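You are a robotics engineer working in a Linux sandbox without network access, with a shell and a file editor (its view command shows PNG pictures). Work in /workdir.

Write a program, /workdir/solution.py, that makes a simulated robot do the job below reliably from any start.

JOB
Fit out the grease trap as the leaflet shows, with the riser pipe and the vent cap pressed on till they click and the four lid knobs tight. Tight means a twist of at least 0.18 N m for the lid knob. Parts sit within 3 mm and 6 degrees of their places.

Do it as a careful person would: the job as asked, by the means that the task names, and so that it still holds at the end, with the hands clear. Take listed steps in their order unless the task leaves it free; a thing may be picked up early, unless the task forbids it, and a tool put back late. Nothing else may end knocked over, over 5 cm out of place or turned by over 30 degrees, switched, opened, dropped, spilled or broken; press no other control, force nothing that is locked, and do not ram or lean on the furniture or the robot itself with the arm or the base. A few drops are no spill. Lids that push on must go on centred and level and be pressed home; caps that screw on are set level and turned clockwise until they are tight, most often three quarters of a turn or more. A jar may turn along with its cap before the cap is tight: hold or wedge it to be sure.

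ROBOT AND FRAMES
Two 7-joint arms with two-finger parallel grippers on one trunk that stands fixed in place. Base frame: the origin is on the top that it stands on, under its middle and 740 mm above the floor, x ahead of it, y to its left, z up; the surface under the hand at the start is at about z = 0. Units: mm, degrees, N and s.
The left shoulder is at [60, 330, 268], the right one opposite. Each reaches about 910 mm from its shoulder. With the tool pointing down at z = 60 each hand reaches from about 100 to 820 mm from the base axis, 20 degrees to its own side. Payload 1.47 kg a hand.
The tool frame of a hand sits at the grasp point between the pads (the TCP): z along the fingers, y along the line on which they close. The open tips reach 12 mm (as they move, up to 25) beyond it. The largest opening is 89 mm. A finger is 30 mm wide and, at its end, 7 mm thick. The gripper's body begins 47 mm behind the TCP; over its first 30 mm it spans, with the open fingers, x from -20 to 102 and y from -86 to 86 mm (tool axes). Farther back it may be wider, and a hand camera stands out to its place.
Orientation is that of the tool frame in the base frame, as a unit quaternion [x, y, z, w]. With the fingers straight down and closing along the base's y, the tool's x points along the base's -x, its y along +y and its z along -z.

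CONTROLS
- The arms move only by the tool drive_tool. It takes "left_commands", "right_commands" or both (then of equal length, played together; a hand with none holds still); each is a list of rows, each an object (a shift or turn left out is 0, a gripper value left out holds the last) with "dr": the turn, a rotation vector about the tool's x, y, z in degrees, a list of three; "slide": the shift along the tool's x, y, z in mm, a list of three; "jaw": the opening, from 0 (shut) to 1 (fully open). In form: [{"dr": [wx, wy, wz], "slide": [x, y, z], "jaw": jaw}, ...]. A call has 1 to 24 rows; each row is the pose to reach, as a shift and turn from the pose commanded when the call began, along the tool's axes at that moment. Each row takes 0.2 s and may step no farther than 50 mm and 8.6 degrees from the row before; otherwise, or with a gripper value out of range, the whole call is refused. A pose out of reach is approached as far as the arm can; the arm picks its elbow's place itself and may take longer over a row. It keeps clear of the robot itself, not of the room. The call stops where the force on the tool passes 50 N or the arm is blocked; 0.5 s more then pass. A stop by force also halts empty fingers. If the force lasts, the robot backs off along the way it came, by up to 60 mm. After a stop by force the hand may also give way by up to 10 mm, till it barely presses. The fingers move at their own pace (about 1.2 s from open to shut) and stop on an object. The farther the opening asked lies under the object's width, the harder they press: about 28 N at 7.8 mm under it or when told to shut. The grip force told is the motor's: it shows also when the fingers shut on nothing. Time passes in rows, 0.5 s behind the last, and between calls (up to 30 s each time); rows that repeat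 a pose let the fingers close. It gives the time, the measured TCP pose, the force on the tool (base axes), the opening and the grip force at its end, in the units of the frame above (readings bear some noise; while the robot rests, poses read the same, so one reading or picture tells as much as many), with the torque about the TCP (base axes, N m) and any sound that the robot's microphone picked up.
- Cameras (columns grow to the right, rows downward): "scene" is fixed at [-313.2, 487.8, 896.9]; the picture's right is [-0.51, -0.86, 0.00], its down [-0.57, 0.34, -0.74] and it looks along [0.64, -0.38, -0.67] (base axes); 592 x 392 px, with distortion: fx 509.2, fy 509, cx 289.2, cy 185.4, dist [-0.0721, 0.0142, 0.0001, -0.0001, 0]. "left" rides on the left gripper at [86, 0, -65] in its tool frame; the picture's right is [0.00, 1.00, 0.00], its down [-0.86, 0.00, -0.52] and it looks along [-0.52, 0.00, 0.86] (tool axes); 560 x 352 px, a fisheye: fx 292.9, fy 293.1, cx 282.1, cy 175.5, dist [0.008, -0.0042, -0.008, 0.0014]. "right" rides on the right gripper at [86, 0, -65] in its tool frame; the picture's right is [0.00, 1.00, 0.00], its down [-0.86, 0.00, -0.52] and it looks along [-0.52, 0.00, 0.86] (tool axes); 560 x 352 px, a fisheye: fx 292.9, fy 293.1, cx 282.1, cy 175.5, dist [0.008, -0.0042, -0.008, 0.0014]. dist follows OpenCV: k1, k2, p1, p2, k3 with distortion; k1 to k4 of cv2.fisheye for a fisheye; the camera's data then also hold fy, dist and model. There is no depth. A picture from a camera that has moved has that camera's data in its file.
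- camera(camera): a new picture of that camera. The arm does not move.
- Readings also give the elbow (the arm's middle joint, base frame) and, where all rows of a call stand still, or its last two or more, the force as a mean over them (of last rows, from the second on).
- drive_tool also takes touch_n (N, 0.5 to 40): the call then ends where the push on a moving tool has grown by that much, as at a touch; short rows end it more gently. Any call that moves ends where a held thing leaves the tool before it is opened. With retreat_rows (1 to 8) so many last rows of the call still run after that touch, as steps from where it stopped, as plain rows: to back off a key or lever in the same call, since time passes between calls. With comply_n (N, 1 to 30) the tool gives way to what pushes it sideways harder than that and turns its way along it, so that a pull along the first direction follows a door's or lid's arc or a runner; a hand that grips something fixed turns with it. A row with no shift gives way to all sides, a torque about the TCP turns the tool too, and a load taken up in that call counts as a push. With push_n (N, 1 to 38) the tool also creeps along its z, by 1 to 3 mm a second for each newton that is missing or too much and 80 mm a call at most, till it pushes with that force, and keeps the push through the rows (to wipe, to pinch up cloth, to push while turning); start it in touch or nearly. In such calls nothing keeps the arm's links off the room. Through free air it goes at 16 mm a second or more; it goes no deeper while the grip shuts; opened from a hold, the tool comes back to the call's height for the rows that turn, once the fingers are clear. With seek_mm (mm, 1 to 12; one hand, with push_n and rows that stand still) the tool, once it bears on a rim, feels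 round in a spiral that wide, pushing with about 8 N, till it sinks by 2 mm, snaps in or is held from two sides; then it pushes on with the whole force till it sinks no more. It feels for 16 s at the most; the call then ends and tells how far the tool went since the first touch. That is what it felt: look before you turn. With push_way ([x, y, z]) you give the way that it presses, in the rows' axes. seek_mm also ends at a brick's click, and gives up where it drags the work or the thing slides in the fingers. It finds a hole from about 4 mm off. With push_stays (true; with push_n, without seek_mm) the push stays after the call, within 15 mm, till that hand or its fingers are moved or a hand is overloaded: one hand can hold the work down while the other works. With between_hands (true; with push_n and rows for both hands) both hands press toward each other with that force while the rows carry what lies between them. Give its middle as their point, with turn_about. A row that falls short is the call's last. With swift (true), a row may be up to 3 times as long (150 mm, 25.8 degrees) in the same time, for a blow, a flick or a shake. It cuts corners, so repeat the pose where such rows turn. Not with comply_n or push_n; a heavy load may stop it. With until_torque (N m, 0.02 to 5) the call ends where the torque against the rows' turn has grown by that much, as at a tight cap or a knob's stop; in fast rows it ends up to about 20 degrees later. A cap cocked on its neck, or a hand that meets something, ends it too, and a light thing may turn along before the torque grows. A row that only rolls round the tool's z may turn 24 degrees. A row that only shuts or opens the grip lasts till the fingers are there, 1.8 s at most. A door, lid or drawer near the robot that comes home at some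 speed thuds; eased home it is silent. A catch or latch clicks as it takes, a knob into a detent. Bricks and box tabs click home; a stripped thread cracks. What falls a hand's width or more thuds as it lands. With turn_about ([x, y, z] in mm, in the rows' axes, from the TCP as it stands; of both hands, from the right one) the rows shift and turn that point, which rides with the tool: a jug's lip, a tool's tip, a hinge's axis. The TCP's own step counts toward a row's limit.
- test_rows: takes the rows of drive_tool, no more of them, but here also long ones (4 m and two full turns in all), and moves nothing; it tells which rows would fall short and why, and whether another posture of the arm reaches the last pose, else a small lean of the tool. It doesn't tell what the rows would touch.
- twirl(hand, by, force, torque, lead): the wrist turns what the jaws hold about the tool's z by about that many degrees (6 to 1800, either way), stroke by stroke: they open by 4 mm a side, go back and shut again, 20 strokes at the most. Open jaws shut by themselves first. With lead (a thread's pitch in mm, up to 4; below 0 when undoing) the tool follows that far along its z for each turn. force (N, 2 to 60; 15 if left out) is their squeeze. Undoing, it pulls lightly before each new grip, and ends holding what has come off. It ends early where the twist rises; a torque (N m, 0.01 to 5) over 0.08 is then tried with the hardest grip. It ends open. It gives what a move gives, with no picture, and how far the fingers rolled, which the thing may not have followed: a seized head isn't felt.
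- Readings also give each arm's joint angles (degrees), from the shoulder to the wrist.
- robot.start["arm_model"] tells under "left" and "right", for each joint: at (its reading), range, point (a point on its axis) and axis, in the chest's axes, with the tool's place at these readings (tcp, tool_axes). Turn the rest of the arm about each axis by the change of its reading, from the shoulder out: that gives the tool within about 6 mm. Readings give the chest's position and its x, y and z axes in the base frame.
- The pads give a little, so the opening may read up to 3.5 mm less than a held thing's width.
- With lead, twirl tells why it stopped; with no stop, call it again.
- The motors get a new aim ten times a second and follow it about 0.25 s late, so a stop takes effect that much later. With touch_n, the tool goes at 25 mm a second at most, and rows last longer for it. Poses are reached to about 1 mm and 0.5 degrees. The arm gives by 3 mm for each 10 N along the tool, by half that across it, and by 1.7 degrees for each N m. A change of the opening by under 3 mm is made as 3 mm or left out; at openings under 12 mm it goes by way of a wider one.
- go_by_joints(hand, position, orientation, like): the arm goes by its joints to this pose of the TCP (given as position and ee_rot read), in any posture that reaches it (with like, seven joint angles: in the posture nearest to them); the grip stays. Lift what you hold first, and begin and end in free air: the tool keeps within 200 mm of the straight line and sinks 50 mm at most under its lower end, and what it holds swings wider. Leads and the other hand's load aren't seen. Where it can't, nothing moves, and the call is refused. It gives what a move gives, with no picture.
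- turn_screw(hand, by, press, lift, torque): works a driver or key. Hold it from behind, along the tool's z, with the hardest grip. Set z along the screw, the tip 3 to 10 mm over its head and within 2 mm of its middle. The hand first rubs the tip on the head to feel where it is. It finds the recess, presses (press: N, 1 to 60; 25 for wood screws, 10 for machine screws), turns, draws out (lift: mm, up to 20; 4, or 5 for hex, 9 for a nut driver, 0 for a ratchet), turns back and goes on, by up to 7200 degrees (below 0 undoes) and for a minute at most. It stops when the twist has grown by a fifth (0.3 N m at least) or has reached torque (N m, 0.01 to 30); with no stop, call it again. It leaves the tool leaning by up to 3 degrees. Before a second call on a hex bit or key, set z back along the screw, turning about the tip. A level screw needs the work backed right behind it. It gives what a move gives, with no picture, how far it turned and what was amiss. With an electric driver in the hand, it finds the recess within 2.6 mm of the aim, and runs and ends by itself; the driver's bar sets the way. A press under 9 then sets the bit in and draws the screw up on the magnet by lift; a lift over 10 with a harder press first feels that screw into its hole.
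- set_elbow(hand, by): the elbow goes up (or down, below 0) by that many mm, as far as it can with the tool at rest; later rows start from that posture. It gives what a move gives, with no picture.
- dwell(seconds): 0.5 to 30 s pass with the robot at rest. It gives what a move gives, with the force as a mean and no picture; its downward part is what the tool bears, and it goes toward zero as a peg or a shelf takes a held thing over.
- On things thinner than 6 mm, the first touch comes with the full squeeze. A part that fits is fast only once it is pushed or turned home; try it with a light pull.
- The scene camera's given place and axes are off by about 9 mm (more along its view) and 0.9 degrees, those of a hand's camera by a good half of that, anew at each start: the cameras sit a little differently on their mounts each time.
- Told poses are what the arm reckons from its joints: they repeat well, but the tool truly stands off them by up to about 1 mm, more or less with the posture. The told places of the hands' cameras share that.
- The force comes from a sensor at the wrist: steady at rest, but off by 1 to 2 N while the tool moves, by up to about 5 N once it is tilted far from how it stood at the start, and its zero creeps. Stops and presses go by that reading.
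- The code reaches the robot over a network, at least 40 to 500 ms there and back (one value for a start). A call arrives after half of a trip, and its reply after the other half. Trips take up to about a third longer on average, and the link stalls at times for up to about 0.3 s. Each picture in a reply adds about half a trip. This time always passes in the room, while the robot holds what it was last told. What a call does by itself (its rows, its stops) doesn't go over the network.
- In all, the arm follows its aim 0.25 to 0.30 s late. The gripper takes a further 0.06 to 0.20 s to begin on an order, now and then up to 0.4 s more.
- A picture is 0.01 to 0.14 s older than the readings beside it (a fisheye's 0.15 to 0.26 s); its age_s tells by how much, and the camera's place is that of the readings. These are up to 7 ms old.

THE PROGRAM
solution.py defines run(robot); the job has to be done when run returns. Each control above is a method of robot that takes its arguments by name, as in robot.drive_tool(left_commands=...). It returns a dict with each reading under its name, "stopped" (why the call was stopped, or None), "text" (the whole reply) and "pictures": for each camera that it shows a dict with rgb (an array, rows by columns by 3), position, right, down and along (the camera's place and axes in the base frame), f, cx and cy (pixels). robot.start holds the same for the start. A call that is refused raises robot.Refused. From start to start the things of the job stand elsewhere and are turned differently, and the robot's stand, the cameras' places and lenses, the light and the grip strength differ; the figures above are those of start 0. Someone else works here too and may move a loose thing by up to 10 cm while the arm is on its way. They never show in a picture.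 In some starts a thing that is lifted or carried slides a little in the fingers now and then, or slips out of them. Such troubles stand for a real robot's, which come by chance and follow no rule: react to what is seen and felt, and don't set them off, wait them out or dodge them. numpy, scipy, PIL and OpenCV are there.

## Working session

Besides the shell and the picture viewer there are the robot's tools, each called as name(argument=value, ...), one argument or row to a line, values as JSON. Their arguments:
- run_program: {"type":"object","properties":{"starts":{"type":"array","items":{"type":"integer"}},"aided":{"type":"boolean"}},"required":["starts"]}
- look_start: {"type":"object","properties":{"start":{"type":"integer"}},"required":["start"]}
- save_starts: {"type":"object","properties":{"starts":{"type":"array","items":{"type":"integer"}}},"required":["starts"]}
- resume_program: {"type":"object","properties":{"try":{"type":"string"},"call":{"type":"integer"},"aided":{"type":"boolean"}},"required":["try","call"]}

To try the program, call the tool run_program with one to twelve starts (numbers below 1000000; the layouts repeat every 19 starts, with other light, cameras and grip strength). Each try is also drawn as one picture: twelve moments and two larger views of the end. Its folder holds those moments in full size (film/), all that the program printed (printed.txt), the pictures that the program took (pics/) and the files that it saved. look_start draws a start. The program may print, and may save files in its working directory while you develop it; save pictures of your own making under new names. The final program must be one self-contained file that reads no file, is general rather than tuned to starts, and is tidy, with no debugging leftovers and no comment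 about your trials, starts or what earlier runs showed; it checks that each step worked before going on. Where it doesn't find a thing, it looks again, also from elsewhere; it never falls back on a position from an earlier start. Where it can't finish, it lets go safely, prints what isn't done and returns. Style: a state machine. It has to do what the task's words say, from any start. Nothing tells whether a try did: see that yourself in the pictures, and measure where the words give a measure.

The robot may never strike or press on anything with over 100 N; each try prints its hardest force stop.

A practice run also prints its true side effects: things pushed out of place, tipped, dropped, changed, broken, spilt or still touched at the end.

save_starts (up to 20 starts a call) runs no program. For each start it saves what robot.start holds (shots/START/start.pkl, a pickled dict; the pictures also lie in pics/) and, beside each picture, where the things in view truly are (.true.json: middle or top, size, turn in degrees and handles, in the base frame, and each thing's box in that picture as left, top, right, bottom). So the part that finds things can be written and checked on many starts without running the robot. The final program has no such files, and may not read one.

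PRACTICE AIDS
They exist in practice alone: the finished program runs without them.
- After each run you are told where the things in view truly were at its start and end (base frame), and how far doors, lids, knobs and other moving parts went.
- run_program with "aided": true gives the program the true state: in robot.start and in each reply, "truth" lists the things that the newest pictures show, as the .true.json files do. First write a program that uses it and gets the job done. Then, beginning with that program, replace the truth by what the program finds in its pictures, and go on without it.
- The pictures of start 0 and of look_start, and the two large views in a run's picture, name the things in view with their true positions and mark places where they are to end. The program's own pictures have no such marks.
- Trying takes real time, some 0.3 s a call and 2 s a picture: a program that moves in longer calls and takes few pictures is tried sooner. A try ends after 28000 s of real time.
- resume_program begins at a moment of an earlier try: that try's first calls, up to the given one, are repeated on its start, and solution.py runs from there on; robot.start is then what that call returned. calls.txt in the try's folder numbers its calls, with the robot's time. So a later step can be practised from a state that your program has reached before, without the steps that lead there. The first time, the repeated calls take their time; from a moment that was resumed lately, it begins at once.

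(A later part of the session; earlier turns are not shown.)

```bash
cd /workdir && ls && wc -l src/* && cat cfg.txt && cat build.sh && ls runs | tail -20
```

```text
T38.pkl
base0.py
build.sh
cal0.py
cal1.py
cal2.py
cal3.py
cal_0.pkl
cal_1.pkl
cal_10.pkl
cal_13.pkl
cal_17.pkl
cal_3.pkl
cal_4.pkl
cal_5.pkl
cal_6.pkl
cal_7.pkl
cfg.txt
col.py
dbg.py
det1.py
det2.py
det3.py
devlog.py
devrun.py
dim1.py
dim2.py
dim3.py
dv.py
dv2.py
e1.py
e2.py
e3.py
e4.py
e5.py
e6.py
ed.py
h1.py
h2.py
h3.py
inh.py
lib.py
m0.png
m12.png
m18.png
m6.png
meas.py
mklib.sh
mont.py
om.py
pics
pics.py
pics2.py
q1.py
refs.py
rl.py
runs
s1.txt
s2.txt
shots
sim0.py
sim1.py
sim2.py
sim3.py
simall.sh
solution.py
src
src_bak_1105
src_v1
start0
t30.py
t31.py
t32.py
t33.py
t34.py
t35.py
t36.py
t_data.py
t_man1.py
t_man2.py
t_meas.py
t_probe.py
t_settle.py
t_survey.py
tl.py
tmp1.py
tr.sh
v.png
v2.png
x_hand.py
   100 src/a_geom.py
   156 src/b_shapes.py
   105 src/c_arm.py
   228 src/d_view.py
    91 src/e_fit.py
   180 src/f_parts.py
   238 src/g_find.py
   128 src/h_scene.py
   110 src/i_hand.py
   338 src/j_plan.py
    42 src/k_move.py
   242 src/l_eyes.py
   409 src/m_job.py
  2367 total
dict(hook='h3.py',until='lid',drops={'inlet baffle':(0,0.6),'outlet baffle':(0,0.6),'basket':(0,0.6)})
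#!/bin/bash
# build.sh extra... : core sources followed by the given files
cd /workdir; cat src/[a-y]_*.py "$@" > solution.py; python3 -c "import ast;ast.parse(open('solution.py').read())"
022_start66
023_start58
023_start59
023_start62
023_start65
023_start68
023_start69
023_start71
023_start72
023_start73
023_start75
023_start79
023_start80
024_start69
025_start69
026_start69
027_start69
028_start58
028_start69
028_start80
```

```bash
cd /workdir && cat src/m_job.py
```

```text
# ---------------------------------------------------------------------------
# The job, as a state machine
# ---------------------------------------------------------------------------

ORDER = ("riser", "inlet baffle", "outlet baffle", "basket", "lid", "knob", "cap")
TOUCH = 4.0                         # N
SNUG, FIRM = 0.3, 0.42              # N m; well over the twist asked for, since the wrist's reading is jumpy
MOST_SETBACKS, MOST_PLANS = 10, 16  # for one part


class State(Enum):
    SURVEY = auto()
    CHOOSE = auto()
    LOCATE = auto()
    PLAN = auto()
    DRAG = auto()
    PICK = auto()
    SET_DOWN = auto()
    INSERT = auto()
    PRESS = auto()
    SCREW = auto()
    VERIFY = auto()
    RECOVER = auto()
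    FINISH = auto()
    END = auto()


class Job:
    """Each state is a method of the same name that gives the next state."""

    def __init__(self, robot):
        self.robot = robot
        self.scene = Scene()
        self.hands = [Hand(robot, name) for name in HANDS]
        self.planner = Planner(self.scene, self.hands)
        self.mover = Mover(self.planner)
        self.eyes = Eyes(self.mover)
        self.state = State.SURVEY
        self.thing = None           # the part at work
        self.transfer = self.nudge = None
        self.setbacks = self.plans = 0
        self.doubts = 0             # how often it was seen to sit wrong since it was put in
        self.tank_moved = False
        self.clicks = 0             # how many had been heard when it was picked up

    @property
    def clicked(self):
        return sum(hand.clicks for hand in self.hands) > self.clicks

    def run(self):
        while self.state is not State.END:
            trace('state', self)
            try:
                self.state = getattr(self, self.state.name.lower())()
            except (Setback, self.robot.Refused) as why:
                print(f"Setback in {self.state.name}: {why}")
                self.setbacks += 1
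                self.tank_moved |= isinstance(why, TankMoved)
                self.state = State.RECOVER if self.setbacks <= MOST_SETBACKS else State.FINISH

    def survey(self):
        self.eyes.take_stock()
        for thing in self.scene.things:
            if thing.pose is None and thing.name != "knob":
                self.eyes.search(thing)
        return State.CHOOSE

    def choose(self):
        self.setbacks = self.plans = 0
        self.planner.refused.clear()
        to_do = [thing for name in ORDER for thing in self.scene.named(name) if not thing.done]
        if not to_do:
            return State.FINISH
        self.thing = min((thing for thing in to_do if thing.name == to_do[0].name), key=lambda thing: thing.pose is None)
        return State.LOCATE

    def locate(self):
        thing, tank = self.thing, self.scene.tank
        if thing.name == "lid" or tank.pose is None:
            self.find(tank)
        self.find(thing)
        if thing.name == "riser":
            seat, = thing.part.seats
            off = thing.centre - apply(tank.pose @ seat, thing.model.middle)
            if np.linalg.norm(off[:2]) < 5 and abs(off[2]) < thing.part.slack + 3:
                thing.seat = seat
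                return State.PRESS
        return State.PLAN

    def find(self, thing):
        if not (thing.pose is not None and self.eyes.inspect(thing)) and not self.eyes.search(thing):
            self.setbacks += 2
            raise Setback(f"the {thing.name} is nowhere to be seen")

    def plan(self):
        self.plans += 1
        if self.plans > MOST_PLANS:
            return State.FINISH
        thing, planner = self.thing, self.planner
        self.transfer = planner.next_transfer(thing) or self.make_room(planner.next_transfer)
        if self.transfer is None and tilt(thing.pose) > 10:
            self.nudge = planner.nudge(thing)
            if self.nudge:
                return State.DRAG
            self.transfer = self.make_room(planner.nudge)
        if self.transfer is None:
            planner.refused.clear()
            raise Setback(f"no hand can take the {thing.name} as it lies")
        trace('plan', self.transfer)
        return State.PICK

    def make_room(self, plan_for):
        """A transfer that takes a loose part out of the way of the one at work, or None."""
        other = self.planner.in_the_way(self.thing, plan_for)
        if other is None:
            return None
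        if not self.eyes.inspect(other):
            other.pose = None
            raise Setback(f"the {other.name} is no longer where it was")
        return self.planner.aside(other, away_from=self.thing)

    def drag(self):
        """Draws a fallen part out of a corner in which no grip can be had."""
        thing, (hand, reach, way) = self.thing, self.nudge
        trace('drag', hand, (reach.tool[:3, 3], round(180 - tilt(reach.tool)), way))
        self.mover.go(hand, reach.above, reach.posture)
        hand.open_to(0)
        self.lower(hand, raised(reach.tool, 15))
        hand.move(raised(reach.tool, -40), 5, touch_n=TOUCH)
        if hand.stopped:
            hand.push_down(8, 3)
            hand.push_down(8, 15, way)
        trace('dragged', hand, (hand.tool[:3, 3], hand.force, hand.stopped))
        thing.pose, thing.lost = pose(way) @ thing.pose, True
        self.withdraw(hand)
        return State.LOCATE

    def pick(self):
        thing, hand, grip, reach = self.transfer.thing, self.transfer.hand, self.transfer.grip, self.transfer.pick
        self.planner.refused.append((hand, reach.above))
        self.mover.go(hand, reach.above, reach.posture)
        hand.open_to(reach.opening)
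        top = apply(thing.pose, thing.model.skin)[:, 2].max()
        hover = max(15, top + 18 - apply(backed(reach.tool), (0, 0, tip_depth(reach.opening)))[2])
        self.lower(hand, raised(backed(reach.tool), hover))
        view = hand.look()
        stands = tilt(thing.pose) < 5 and thing.name in ROUND_PARTS
        T = self.eyes.refit(thing, [view], SLIDE if stands else PLANAR)
        if T is None:
            raise Setback(f"the {thing.name} is no longer where it was")
        tool = T @ inv(thing.pose) @ reach.tool
        self.eyes.note(thing, T, [view])
        if distance(thing, thing.pose, reach.tool @ inv(grip.tool)) > 7:
            raise Setback(f"the {thing.name} lies otherwise than planned for")
        hand.move(raised(backed(tool), hover))
        for goal in (backed(tool), tool):
            if not hand.is_at(goal) and not hand.move(goal, 10, touch_n=TOUCH) and not hand.is_at(goal):
                self.withdraw(hand)
                raise Setback(f"the hand met something above the {thing.name}")
        hand.open_to(0)
        trace('gripped', hand, hand.opening)
        if abs(hand.opening - grip.width) > 4.5:
            hand.open_to(reach.opening)
            self.withdraw(hand)
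            raise Setback(f"the fingers did not get the {thing.name} properly")
        hand.load, hand.load_pose = thing, inv(grip.tool)
        thing.seat, self.clicks = None, sum(hand.clicks for hand in self.hands)
        way = self.planner.way_out(hand)
        steps = [10 * UP, way, 20 * UP] if way.any() else [30 * UP]
        if not all(hand.move(pose(step) @ hand.aim, 8, touch_n=18) for step in steps):
            self.check_load(hand)
            hand.move(tool, 10, touch_n=TOUCH)
            self.let_go(hand, reach.opening)
            raise Setback(f"the {thing.name} does not come up freely")
        self.planner.refused.pop()
        self.lift(hand)
        return State.SET_DOWN if self.transfer.seat is None else State.INSERT

    def lift(self, hand):
        try:
            hand.rise()
        finally:
            self.check_load(hand)

    def lower(self, hand, goal):
        """Goes down to a pose in free air, ready to stop at a touch."""
        if not hand.move(goal, 20, touch_n=TOUCH + 2):
            self.check_load(hand)
            raise Setback(f"the {hand.name} hand was stopped on its way down: {hand.stopped}")

    def check_load(self, hand):
        """Notes the loss of a thing that has slipped out of the fingers."""
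        if hand.load and hand.opening < self.transfer.grip.width - 6:
            thing, below = hand.load, hand.tool @ hand.load_pose
            thing.pose, thing.certainty, thing.lost = raised(below, -below[2, 3]), 0.0, True
            hand.load = None
            raise Setback(f"the {thing.name} slipped out of the fingers")

    def look_at_load(self, hand):
        view = hand.look()
        self.check_load(hand)
        self.eyes.refit_load(hand, view)
        return View(view.camera, view.rgb, view.tool, view.opening, hand.load_solids)

    def let_go(self, hand, opening):
        hand.load.pose, hand.load = hand.tool @ hand.load_pose, None
        hand.open_to(opening)
        self.withdraw(hand)

    @staticmethod
    def withdraw(hand):
        if not hand.is_at(backed(hand.aim)):
            hand.move(backed(hand.aim), 10)
        hand.move(raised(hand.aim, 30), 10)
        hand.rise()

    def set_down(self):
        hand, reach = self.transfer.hand, self.transfer.place
        self.mover.go(hand, reach.above, reach.posture)
        self.look_at_load(hand)
        tool = self.transfer.goal @ inv(hand.load_pose)
        self.lower(hand, raised(tool, 25))
        hand.move(raised(tool, -5), 2, touch_n=2.5)
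        self.check_load(hand)
        trace('set down', hand, (hand.tool[2, 3] - tool[2, 3]).round(1))
        self.let_go(hand, reach.opening + 4)
        return State.LOCATE

    def insert(self):
        thing, hand, reach = self.thing, self.transfer.hand, self.transfer.place
        tank, slack, entry = self.scene.tank, thing.part.slack, thing.part.entry - self.transfer.release
        seat = raised(self.transfer.seat, self.transfer.release)
        seat = seat @ turn(z=bearing(inv(tank.pose @ seat) @ self.transfer.goal))

        def aim():
            """The tool's pose with the load in its seat, as a fresh look gives it."""
            view = self.look_at_load(hand)
            if thing.name != "lid":
                self.eyes.refit_tank([view])
            return tank.pose @ seat @ inv(hand.load_pose)

        def short():
            return hand.tool[2, 3] - tool[2, 3]

        def feel_down():
            hand.move(raised(tool, -3), 5, touch_n=TOUCH)
            self.check_load(hand)
            trace('inserted', hand, (short().round(1), hand.force))

        self.mover.go(hand, reach.above, reach.posture)
        tool = aim()
        hand.move(raised(tool, max(short(), entry + 12)))
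        self.lower(hand, raised(tool, entry + 12))
        tool = aim()
        hand.move(raised(tool, entry + 5), 5, touch_n=TOUCH)
        feel_down()
        if short() > slack:
            tool = aim()
        if short() > max(slack, entry - 4):
            hand.move(raised(hand.aim, 5), 5)
            hand.move(raised(tool, entry + 4), 5, touch_n=TOUCH)
            feel_down()
        if short() > max(slack, entry - 4):
            hand.push_down(8, 3, seek_mm=4)
            trace('sought', hand, (short().round(1), hand.force))
        for _ in range(2):
            if slack < short() < entry - 2:
                hand.push_down(10, 15, comply_n=3)
                trace('eased', hand, (short().round(1), hand.force))
        self.check_load(hand)
        if short() > slack:
            thing.certainty = 0.0
            raise Setback(f"the {thing.name} did not go in")
        if thing.name == "riser":
            hand.push_down(12)
            trace('pushed', hand, short().round(1))
        thing.seat, self.doubts = self.transfer.seat, 0
        self.let_go(hand, reach.opening)
        return self.after_seating()

    def after_seating(self):
        return {"riser": State.PRESS, "cap": State.PRESS, "knob": State.SCREW}.get(self.thing.name, State.VERIFY)

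    def come_down_on(self, thing, height, openings):
        """Brings a hand to hover over a seated part; gives the hand and the pose with the tips at that height on it."""
        tank = self.scene.tank
        thing.pose = tank.pose @ thing.seat
        hand, reach = self.planner.from_above(thing, (0, 0, height), openings)
        if hand is None:
            raise Setback(f"no hand can get at the {thing.name} from above")
        self.mover.go(hand, reach.above, reach.posture)
        hand.open_to(openings[0])
        self.lower(hand, raised(reach.tool, 2 * thing.model.middle[2] - height + thing.part.slack + 14))
        view = hand.look()
        self.eyes.refit_tank([view])
        seated = thing.pose
        fits = []
        for rise in np.arange(0, thing.part.slack + 1, 4):
            thing.pose = raised(seated, rise)
            fits.append(self.eyes.refit(thing, [view], (2, 2, 5, 0, 0, 0)))
        thing.pose = seated
        if all(T is None or np.linalg.norm(T[:2, 3] - seated[:2, 3]) > 5 for T in fits):
            thing.seat = None
            raise Setback(f"the {thing.name} is not in its place")
        tool = pose(apply(seated, (0, 0, height + tip_depth(openings[1]))), reach.tool[:3, :3])
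        hand.move(raised(tool, hand.aim[2, 3] - tool[2, 3]))
        return hand, tool

    def press(self):
        thing = self.thing
        opening = 25 if thing.name == "riser" else 0
        hand, tool = self.come_down_on(thing, 2 * thing.model.middle[2], (opening, opening))
        hand.move(raised(tool, -4), 5, touch_n=TOUCH)
        trace('press touch', hand, (hand.tool[2, 3] - tool[2, 3]).round(1))
        for force in (14, 24, 32, 38, 42, 46):
            if force <= 38:
                hand.push_down(force, 6)
            else:
                hand.drive([{"slide": [0, 0, 1.2]}] * 4)
            trace('press', hand, (force, (hand.tool[2, 3] - tool[2, 3]).round(1), self.clicked, hand.force, hand.opening))
            if self.clicked or hand.stopped:
                break
        hand.move(raised(hand.tool, 25), 5)
        hand.rise()
        if not self.clicked:
            raise Setback(f"the {thing.name} did not click")
        return State.VERIFY

    def screw(self):
        thing = self.thing
        hand, tool = self.come_down_on(thing, 7, (44, 27))
        for _ in range(6):
            self.lower(hand, raised(hand.aim, tool[2, 3] + 3 - hand.aim[2, 3]))
            tight = hand.twirl(by=1800, force=20, torque=SNUG, lead=1.0)
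            if hand.stopped:
                break
        trace('twirl', hand, (tight, (hand.tool[2, 3] - tool[2, 3]).round(1), hand.joints[6]))
        if tight:
            holds = [hand.twirl(by=45, force=20, torque=FIRM) for _ in range(2)]
            trace('twirl', hand, holds)
            tight = holds[-1] or hand.twirl(by=30, force=20, torque=SNUG)
        trace('twist', hand)
        hand.open_to(44)
        self.withdraw(hand)
        if not tight:
            self.planner.refused.append((hand, hand.arrival))
            raise Setback("the knob is not tight")
        return State.VERIFY

    def verify(self):
        thing, tank = self.thing, self.scene.tank
        self.scene.put(tank, tank.pose)
        views = self.eyes.look_at(thing, 2 + bool(self.doubts))
        if thing.name != "lid":
            self.eyes.refit_tank(views)
        T = self.eyes.refit(thing, views, FREE)
        if T is None or not self.sits_right(T, views):
            self.doubts += 1
            if self.doubts > 1 and thing.name not in ROUND_PARTS:
                thing.seat, thing.certainty = None, 0.0
            raise Setback(f"the {thing.name} is not seen to sit right")
        thing.done = True
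        if thing.name == "lid":
            self.scene.close_tank()
        return State.CHOOSE

    def sits_right(self, T, views):
        model = self.thing.model
        off = apply(T, model.middle) - self.thing.centre
        trace('verify', self.thing, (off, round(tilt(T), 1), round(mark_evidence(model, T, views, ()), 1)))
        return np.linalg.norm(off[:2]) < 5 and abs(off[2]) < 2.8 and tilt(T) < 7 and mark_evidence(model, T, views, ()) > -1

    def recover(self):
        for hand in self.hands:
            self.lift(hand)
        if self.thing is None:
            return State.SURVEY
        if self.tank_moved:
            self.find(self.scene.tank)
            self.tank_moved = False
        if any(hand.load for hand in self.hands):
            to_seat = self.transfer.thing is self.thing and self.setbacks % 3 != 0
            self.transfer = self.planner.onward(self.transfer, to_seat) or self.transfer
            trace('plan', self.transfer)
            return State.SET_DOWN if self.transfer.seat is None else State.INSERT
        return State.LOCATE if self.thing.seat is None else self.after_seating()

    def finish(self):
        for hand, step in itertools.product(self.hands, (self.put_aside, self.put_straight_down, self.mover.park)):
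            try:
                step(hand)
            except (Setback, self.robot.Refused) as why:
                print(f"Setback in {self.state.name}: {why}")
        undone = [thing.name for name in ORDER for thing in self.scene.named(name) if not thing.done]
        print("Not done: " + ", ".join(undone) if undone else "The grease trap is fitted out.")
        return State.END

    def put_aside(self, hand):
        plan = hand.load and self.planner.onward(self.transfer, to_seat=False)
        if plan:
            self.transfer = plan
            self.set_down()

    def put_straight_down(self, hand):
        if hand.load:
            hand.move(raised(hand.aim, -lowest(hand.aim, hand.skin(16))), 15, touch_n=TOUCH)
            self.let_go(hand, hand.opening + 12)
```

```bash
cd /workdir && cat src/a_geom.py src/b_shapes.py src/c_arm.py
```

```text
import itertools
from dataclasses import dataclass, field, replace
from enum import Enum, auto
from functools import cached_property, lru_cache

import cv2
import numpy as np
from scipy import ndimage
from scipy.optimize import least_squares
from scipy.spatial.transform import Rotation

HANDS = ("left", "right")
UP = np.array([0.0, 0.0, 1.0])


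# ---------------------------------------------------------------------------
# Poses (4 x 4 matrices; mm and degrees)
# ---------------------------------------------------------------------------

def pose(position=(0, 0, 0), rotation=None):
    T = np.eye(4)
    T[:3, 3] = position
    if rotation is not None:
        T[:3, :3] = rotation
    return T


def shift(x=0.0, y=0.0, z=0.0):
    return pose((x, y, z))


def turn(x=0.0, y=0.0, z=0.0):
    return pose(rotation=Rotation.from_rotvec((x, y, z), degrees=True).as_matrix())


def twist(six):
    return shift(*six[:3]) @ turn(*six[3:6])


def inv(T):
    return pose(-T[:3, :3].T @ T[:3, 3], T[:3, :3].T)


def apply(T, points):
    return np.asarray(points, float) @ T[:3, :3].T + T[:3, 3]


def rotvec(T):
    return Rotation.from_matrix(T[:3, :3]).as_rotvec(degrees=True)


def unit(v):
    v = np.asarray(v, float)
    return v / np.maximum(np.linalg.norm(v, axis=-1, keepdims=True), 1e-9)


def angle_between(a, b):
    return float(np.degrees(np.arccos(np.clip(unit(a) @ unit(b), -1, 1))))


def ramp(value, low, high):
    return np.clip((value - low) / (high - low), 0, 1)


def heading(v):
    return float(np.degrees(np.arctan2(v[1], v[0])))


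def wrap(angle, period=360.0):
    return (angle + period / 2) % period - period / 2


def flat(x, y, z=0.0, yaw=0.0):
    return shift(x, y, z) @ turn(z=yaw)


def tool_pose(position, yaw, pitch=0.0):
    """Fingers down, the camera looking toward yaw; pitch swings the fingers that way too."""
    return pose(position) @ turn(z=yaw) @ turn(y=180 - pitch)


def on_side(length, radius, angle=90):
    """A thing of that length, tipped over with its middle radius above the origin."""
    return shift(z=radius) @ turn(y=angle) @ shift(z=-length / 2)


def turned(T, count, span=360):
    return [turn(z=span * k / count) @ T for k in range(count)]


def raised(T, height):
    return shift(z=height) @ T


def tilt(T):
    return angle_between(T[:3, 2], UP)


def bearing(T):
    return wrap(heading(T[:3, 1]) - 90)


# ---------------------------------------------------------------------------
# Solids, for hiding and for keeping clear
# ---------------------------------------------------------------------------

@dataclass
class Solid:
    """A box, or a cylinder about its z."""
    frame: np.ndarray
    half: np.ndarray
    round: bool = False

    def moved(self, T):
        return Solid(T @ self.frame, self.half, self.round)

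    def distance(self, points):
        p = np.abs((points - self.frame[:3, 3]) @ self.frame[:3, :3])
        if self.round:
            d = np.stack([np.hypot(p[..., 0], p[..., 1]) - self.half[0], p[..., 2] - self.half[2]], axis=-1)
        else:
            d = p - self.half
        return np.linalg.norm(np.maximum(d, 0), axis=-1) + np.minimum(d.max(axis=-1), 0)

    def hides(self, points, eye, grow=0.0):
        """Which of the points this solid, made larger by grow, hides from eye."""
        origin = (eye - self.frame[:3, 3]) @ self.frame[:3, :3]
        way = (points - eye) @ self.frame[:3, :3] + 1e-9
        half = np.maximum(self.half + grow, 0.2)
        a, b = (-half - origin) / way, (half - origin) / way
        enter, leave = np.minimum(a, b).max(axis=-1), np.maximum(a, b).min(axis=-1)
        if self.round:
            square = way[..., 0] ** 2 + way[..., 1] ** 2
            middle = -(way[..., :2] @ origin[:2]) / square
            reach = np.sqrt(np.maximum(middle ** 2 - (origin[:2] @ origin[:2] - half[0] ** 2) / square, 0))
            enter, leave = np.maximum(enter, middle - reach), np.minimum(leave, middle + reach)
        return np.maximum(enter, 0) < np.minimum(leave, 1)

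    def skin(self, step):
        """Points on the surface, about step apart."""
        ticks = [np.linspace(-h, h, int(np.ceil(2 * h / step)) + 1) for h in self.half]
        p = np.stack(np.meshgrid(*ticks, indexing="ij"), axis=-1).reshape(-1, 3)
        p = p[np.any(np.abs(p) > self.half - 1e-6, axis=1)]
        if self.round:
            p[:, :2] = unit(p[:, :2]) * np.abs(p[:, :2]).max(axis=1, keepdims=True)
        return apply(self.frame, p)


def box(x, y, z):
    """A box from its ranges; a single number n stands for -n to n."""
    low, high = np.array([(-r, r) if np.isscalar(r) else sorted(r) for r in (x, y, z)], float).T
    return Solid(pose((low + high) / 2), (high - low) / 2)


def cylinder(radius, z, x=0.0, y=0.0):
    return Solid(shift(x, y, (z[0] + z[1]) / 2), np.array([radius, radius, (z[1] - z[0]) / 2]), True)


def rod(a, b, radius):
    a, b = np.array(a, float), np.array(b, float)
    axis = Rotation.align_vectors([b - a], [UP])[0].as_matrix()
    return Solid(pose((a + b) / 2, axis), np.array([radius, radius, np.linalg.norm(b - a) / 2]), True)


def moved(solids, T):
    return [solid.moved(T) for solid in solids]


def skin(solids, step):
    return np.concatenate([solid.skin(step) for solid in solids])


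def clearance(points, solids, limit=40.0):
    """The least distance from the points to the solids and the table, up to limit."""
    points = points.reshape(-1, 3)
    low, high = points.min(axis=0), points.max(axis=0)
    least = limit
    for solid in solids:
        centre, extent = solid.frame[:3, 3], np.abs(solid.frame[:3, :3]) @ solid.half + least
        if np.all((centre + extent > low) & (centre - extent < high)):
            near = points[np.all(np.abs(points - centre) < extent, axis=1)]
            if len(near):
                least = min(least, solid.distance(near).min())
    return least


# ---------------------------------------------------------------------------
# Edges, as rows of a point and the edge's direction there
# ---------------------------------------------------------------------------

def line(a, b, step=4.0):
    a, b = np.array(a, float), np.array(b, float)
    count = max(2, int(np.linalg.norm(b - a) / step))
    share = (np.arange(count)[:, None] + 0.5) / count
    return np.hstack([a + share * (b - a), np.tile(unit(b - a), (count, 1))])


def rectangle(x, y, z, step=4.0):
    corners = [(-x, -y, z), (x, -y, z), (x, y, z), (-x, y, z)]
    return np.vstack([line(corners[i - 1], corners[i], step) for i in range(4)])


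def ring(radius, z, x=0.0, y=0.0, count=32):
    a = np.linspace(0, 2 * np.pi, count, endpoint=False)
    return np.column_stack([x + radius * np.cos(a), y + radius * np.sin(a), z + 0 * a, -np.sin(a), np.cos(a), 0 * a])


def wireframe(solid, step=3.0):
    edges = []
    for axis in range(3):
        for signs in itertools.product((-1, 1), repeat=2):
            ends = [np.insert(signs, axis, end) * solid.half for end in (-1, 1)]
            edges.append(line(*apply(solid.frame, ends), step))
    return np.vstack(edges)


def flanks(solid, eye, step=2.0):
    """The two straight outlines of a cylinder as seen from eye."""
    local = apply(inv(solid.frame), eye)
    radius, length = solid.half[0], solid.half[2]
    spread = np.arccos(min(1.0, radius / max(np.hypot(*local[:2]), 1e-6)))
    edges = []
    for a in np.arctan2(local[1], local[0]) + np.array([-spread, spread]):
        ends = [(radius * np.cos(a), radius * np.sin(a), z) for z in (-length, length)]
        edges.append(line(*apply(solid.frame, ends), step))
    return np.vstack(edges)


# ---------------------------------------------------------------------------
# The gripper, in its tool frame
# ---------------------------------------------------------------------------

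FULL_OPENING = 88.9
NOMINAL_MOUNT = shift(86, 0, -65) @ turn(y=-31.2) @ turn(z=90)


def tip_depth(opening):
    """How far the finger tips reach beyond the TCP; they swing on 55 mm links."""
    return float(np.sqrt(55 ** 2 - (opening / 2 - 8.5) ** 2) - 29.8)


def fingers(opening):
    inner, tip = opening / 2, tip_depth(opening)
    knuckle = np.interp(opening, (0, 40, 89), (54, 71, 87))
    solids = []
    for s in (-1, 1):
        solids += [box(16, (s * inner, s * (inner + 7.5)), (tip - 14, tip)),
                   box(16, (s * inner, s * (inner + 14)), (tip - 42, tip - 14)),
                   box(14, (s * inner, s * (inner + 25)), (tip - 75, tip - 42)),
                   box(11, (s * inner, s * (inner + 37)), (tip - 75, tip - 51)),
                   box(9, (s * inner, s * knuckle), (tip - 100, tip - 59))]
    return solids


PALM = [box(24, 54, (-160, -46)), box(31, 42, (-100, -52)), box(38, 42, (-160, -100)), box((-62, -31), 19, (-122, -82)),
        rod((37, 0, -125), (86, 0, -92), 7), cylinder(53, (-250, -160)), box(15, 16, (-28, 2)).moved(NOMINAL_MOUNT)]


# ---------------------------------------------------------------------------
# Arm kinematics
# ---------------------------------------------------------------------------

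# Out to the side, with the shoulder's housing turned away from the work.
REST = np.array([-150.0, 15, 60, 75, 10, 95, 0])


class Arm:
    """Forward and inverse kinematics of one arm, for many postures at once."""

    JOINT_MARGIN = np.array([5, 5, 5, 7, 3, 5, 8])

    def __init__(self, start, hand):
        model = start["arm_model"][hand]
        chest = pose(start["chest position"], np.array(start["chest axes"]).T)
        self.side = 1 if hand == "left" else -1
        self.reference = np.array(model["at"])
        self.low, self.high = np.array(model["range"]).T
        self.points = apply(chest, model["point"])
        self.axes = unit(np.array(model["axis"]) @ chest[:3, :3].T)
        self.tool = chest @ pose(model["tcp"], Rotation.from_matrix(np.array(model["tool_axes"]).T).as_matrix())
        self.shoulder = self.points[0]
        self.cross = np.array([np.cross(np.eye(3), axis) for axis in self.axes])
        self.rest_pose = self.forward(REST)[0][0]

    def forward(self, q):
        """Tool poses, joint points and joint axes for the postures in the rows of q."""
        q = np.atleast_2d(q)
        angle = np.radians(q - self.reference)[..., None, None]
        steps = np.eye(3) + np.sin(angle) * self.cross + (1 - np.cos(angle)) * (self.cross @ self.cross)
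        R, t = np.tile(np.eye(3), (len(q), 1, 1)), np.zeros((len(q), 3))
        points, axes = np.empty((len(q), 7, 3)), np.empty((len(q), 7, 3))
        for j in range(7):
            points[:, j], axes[:, j] = R @ self.points[j] + t, R @ self.axes[j]
            R = R @ steps[:, j]
            t = points[:, j] - R @ self.points[j]
        T = np.tile(np.eye(4), (len(q), 1, 1))
        T[:, :3, :3], T[:, :3, 3] = R, t
        return T @ self.tool, points, axes

    def solve(self, goal, seeds, rounds=40):
        """The postures for goal that the seeds lead to; the upper arm's roll stays as seeded."""
        q = np.array(np.atleast_2d(seeds), float)
        for _ in range(rounds):
            T, points, axes = self.forward(q)
            spin = Rotation.from_matrix(goal[:3, :3] @ T[:, :3, :3].transpose(0, 2, 1)).as_rotvec()
            error = np.hstack([goal[:3, 3] - T[:, :3, 3], 300 * spin])
            if np.abs(error).max() < 0.2:
                break
            J = np.concatenate([np.cross(axes, T[:, None, :3, 3] - points), 300 * axes], axis=2)
            J[:, 2] = 0
            step = np.degrees(J @ np.linalg.solve(J.transpose(0, 2, 1) @ J + 100 * np.eye(6), error[..., None]))[..., 0]
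            q += step / np.maximum(1, np.abs(step).max(axis=1, keepdims=True) / 30)
        return q, np.abs(error).max(axis=1) < 1

    def allowed(self, q):
        """Within the joints' ranges, and with the wrist not flipped over."""
        inside = (q > self.low + self.JOINT_MARGIN) & (q < self.high - self.JOINT_MARGIN)
        return np.all(inside, axis=-1) & (np.abs(q[..., 4]) < 118) & (q[..., 5] > -45)

    def postures(self, goal):
        """Elbow-up postures that reach goal, the most relaxed first."""
        wrist = goal[:3, 3] - 246 * goal[:3, 2] - self.shoulder
        base = -self.side * heading(wrist)
        seeds = [[base - roll, -10, roll, 120, twist5, twist6, 0]
                 for roll in (0, -30, 30, -60, 60) for twist5, twist6 in ((0, 65), (80, 40), (-80, 40), (0, -20))]
        q, reached = self.solve(goal, seeds)
        q = wrap(q[reached])
        q = q[self.allowed(q)]
        found = []
        for candidate in sorted(q, key=self.strain):
            if all(np.abs(candidate - other).max() > 5 for other in found):
                found.append(candidate)
        return found

    def legs(self, start, goal):
        """Splits a move by the joints until the tool stays near a straight line on each part."""
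        path = self.forward(np.linspace(start, goal, 9))[0][:, :3, 3]
        bulge = np.linalg.norm(path - np.linspace(path[0], path[-1], 9), axis=1).max()
        if bulge < 130 and path[:, 2].min() > min(path[0, 2], path[-1, 2]) - 30:
            return [goal]
        middle = (start + goal) / 2
        return self.legs(start, middle) + self.legs(middle, goal)

    def waypoints(self, start, goal):
        """Postures with the hand held higher, between and beside two others."""
        found = [start + share * (goal - start) + (swing, -rise, 0, bend, 0, rise - bend, 0) for share, swing, rise, bend
                 in itertools.product((0.25, 0.5, 0.75), (0, -20, 20), (4, 10, 18), (0, -20, 20))]
        for share, swing, (shoulder, elbow) in itertools.product(
                (0, 0.25, 0.5, 0.75, 1), (0, -25, 25), ((-25, 115), (-10, 95), (-35, 130), (5, 70), (-20, 90))):
            q = start + share * (goal - start)
            found.append([q[0] + swing + q[2], shoulder, 0, elbow, 0, 180 - shoulder - elbow, q[6]])
            if abs(q[4]) > 30:
                found.append([q[0] + swing, shoulder, q[2], elbow, *q[4:]])
        found = np.array(found)
        return found[self.allowed(found)]

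    @staticmethod
    def strain(q):
        """How far a posture is from an easy one: turned back, stretched, folded, or with the wrist near a stop."""
        return (max(0, q[0] - 85) / 4 + abs(q[2]) / 35 + max(0, 55 - q[3]) / 10 + max(0, q[3] - 158) / 4 + abs(q[4]) / 90
                + max(0, 20 - abs(q[5])) / 8 + max(0, abs(q[6]) - 140) / 20)
```

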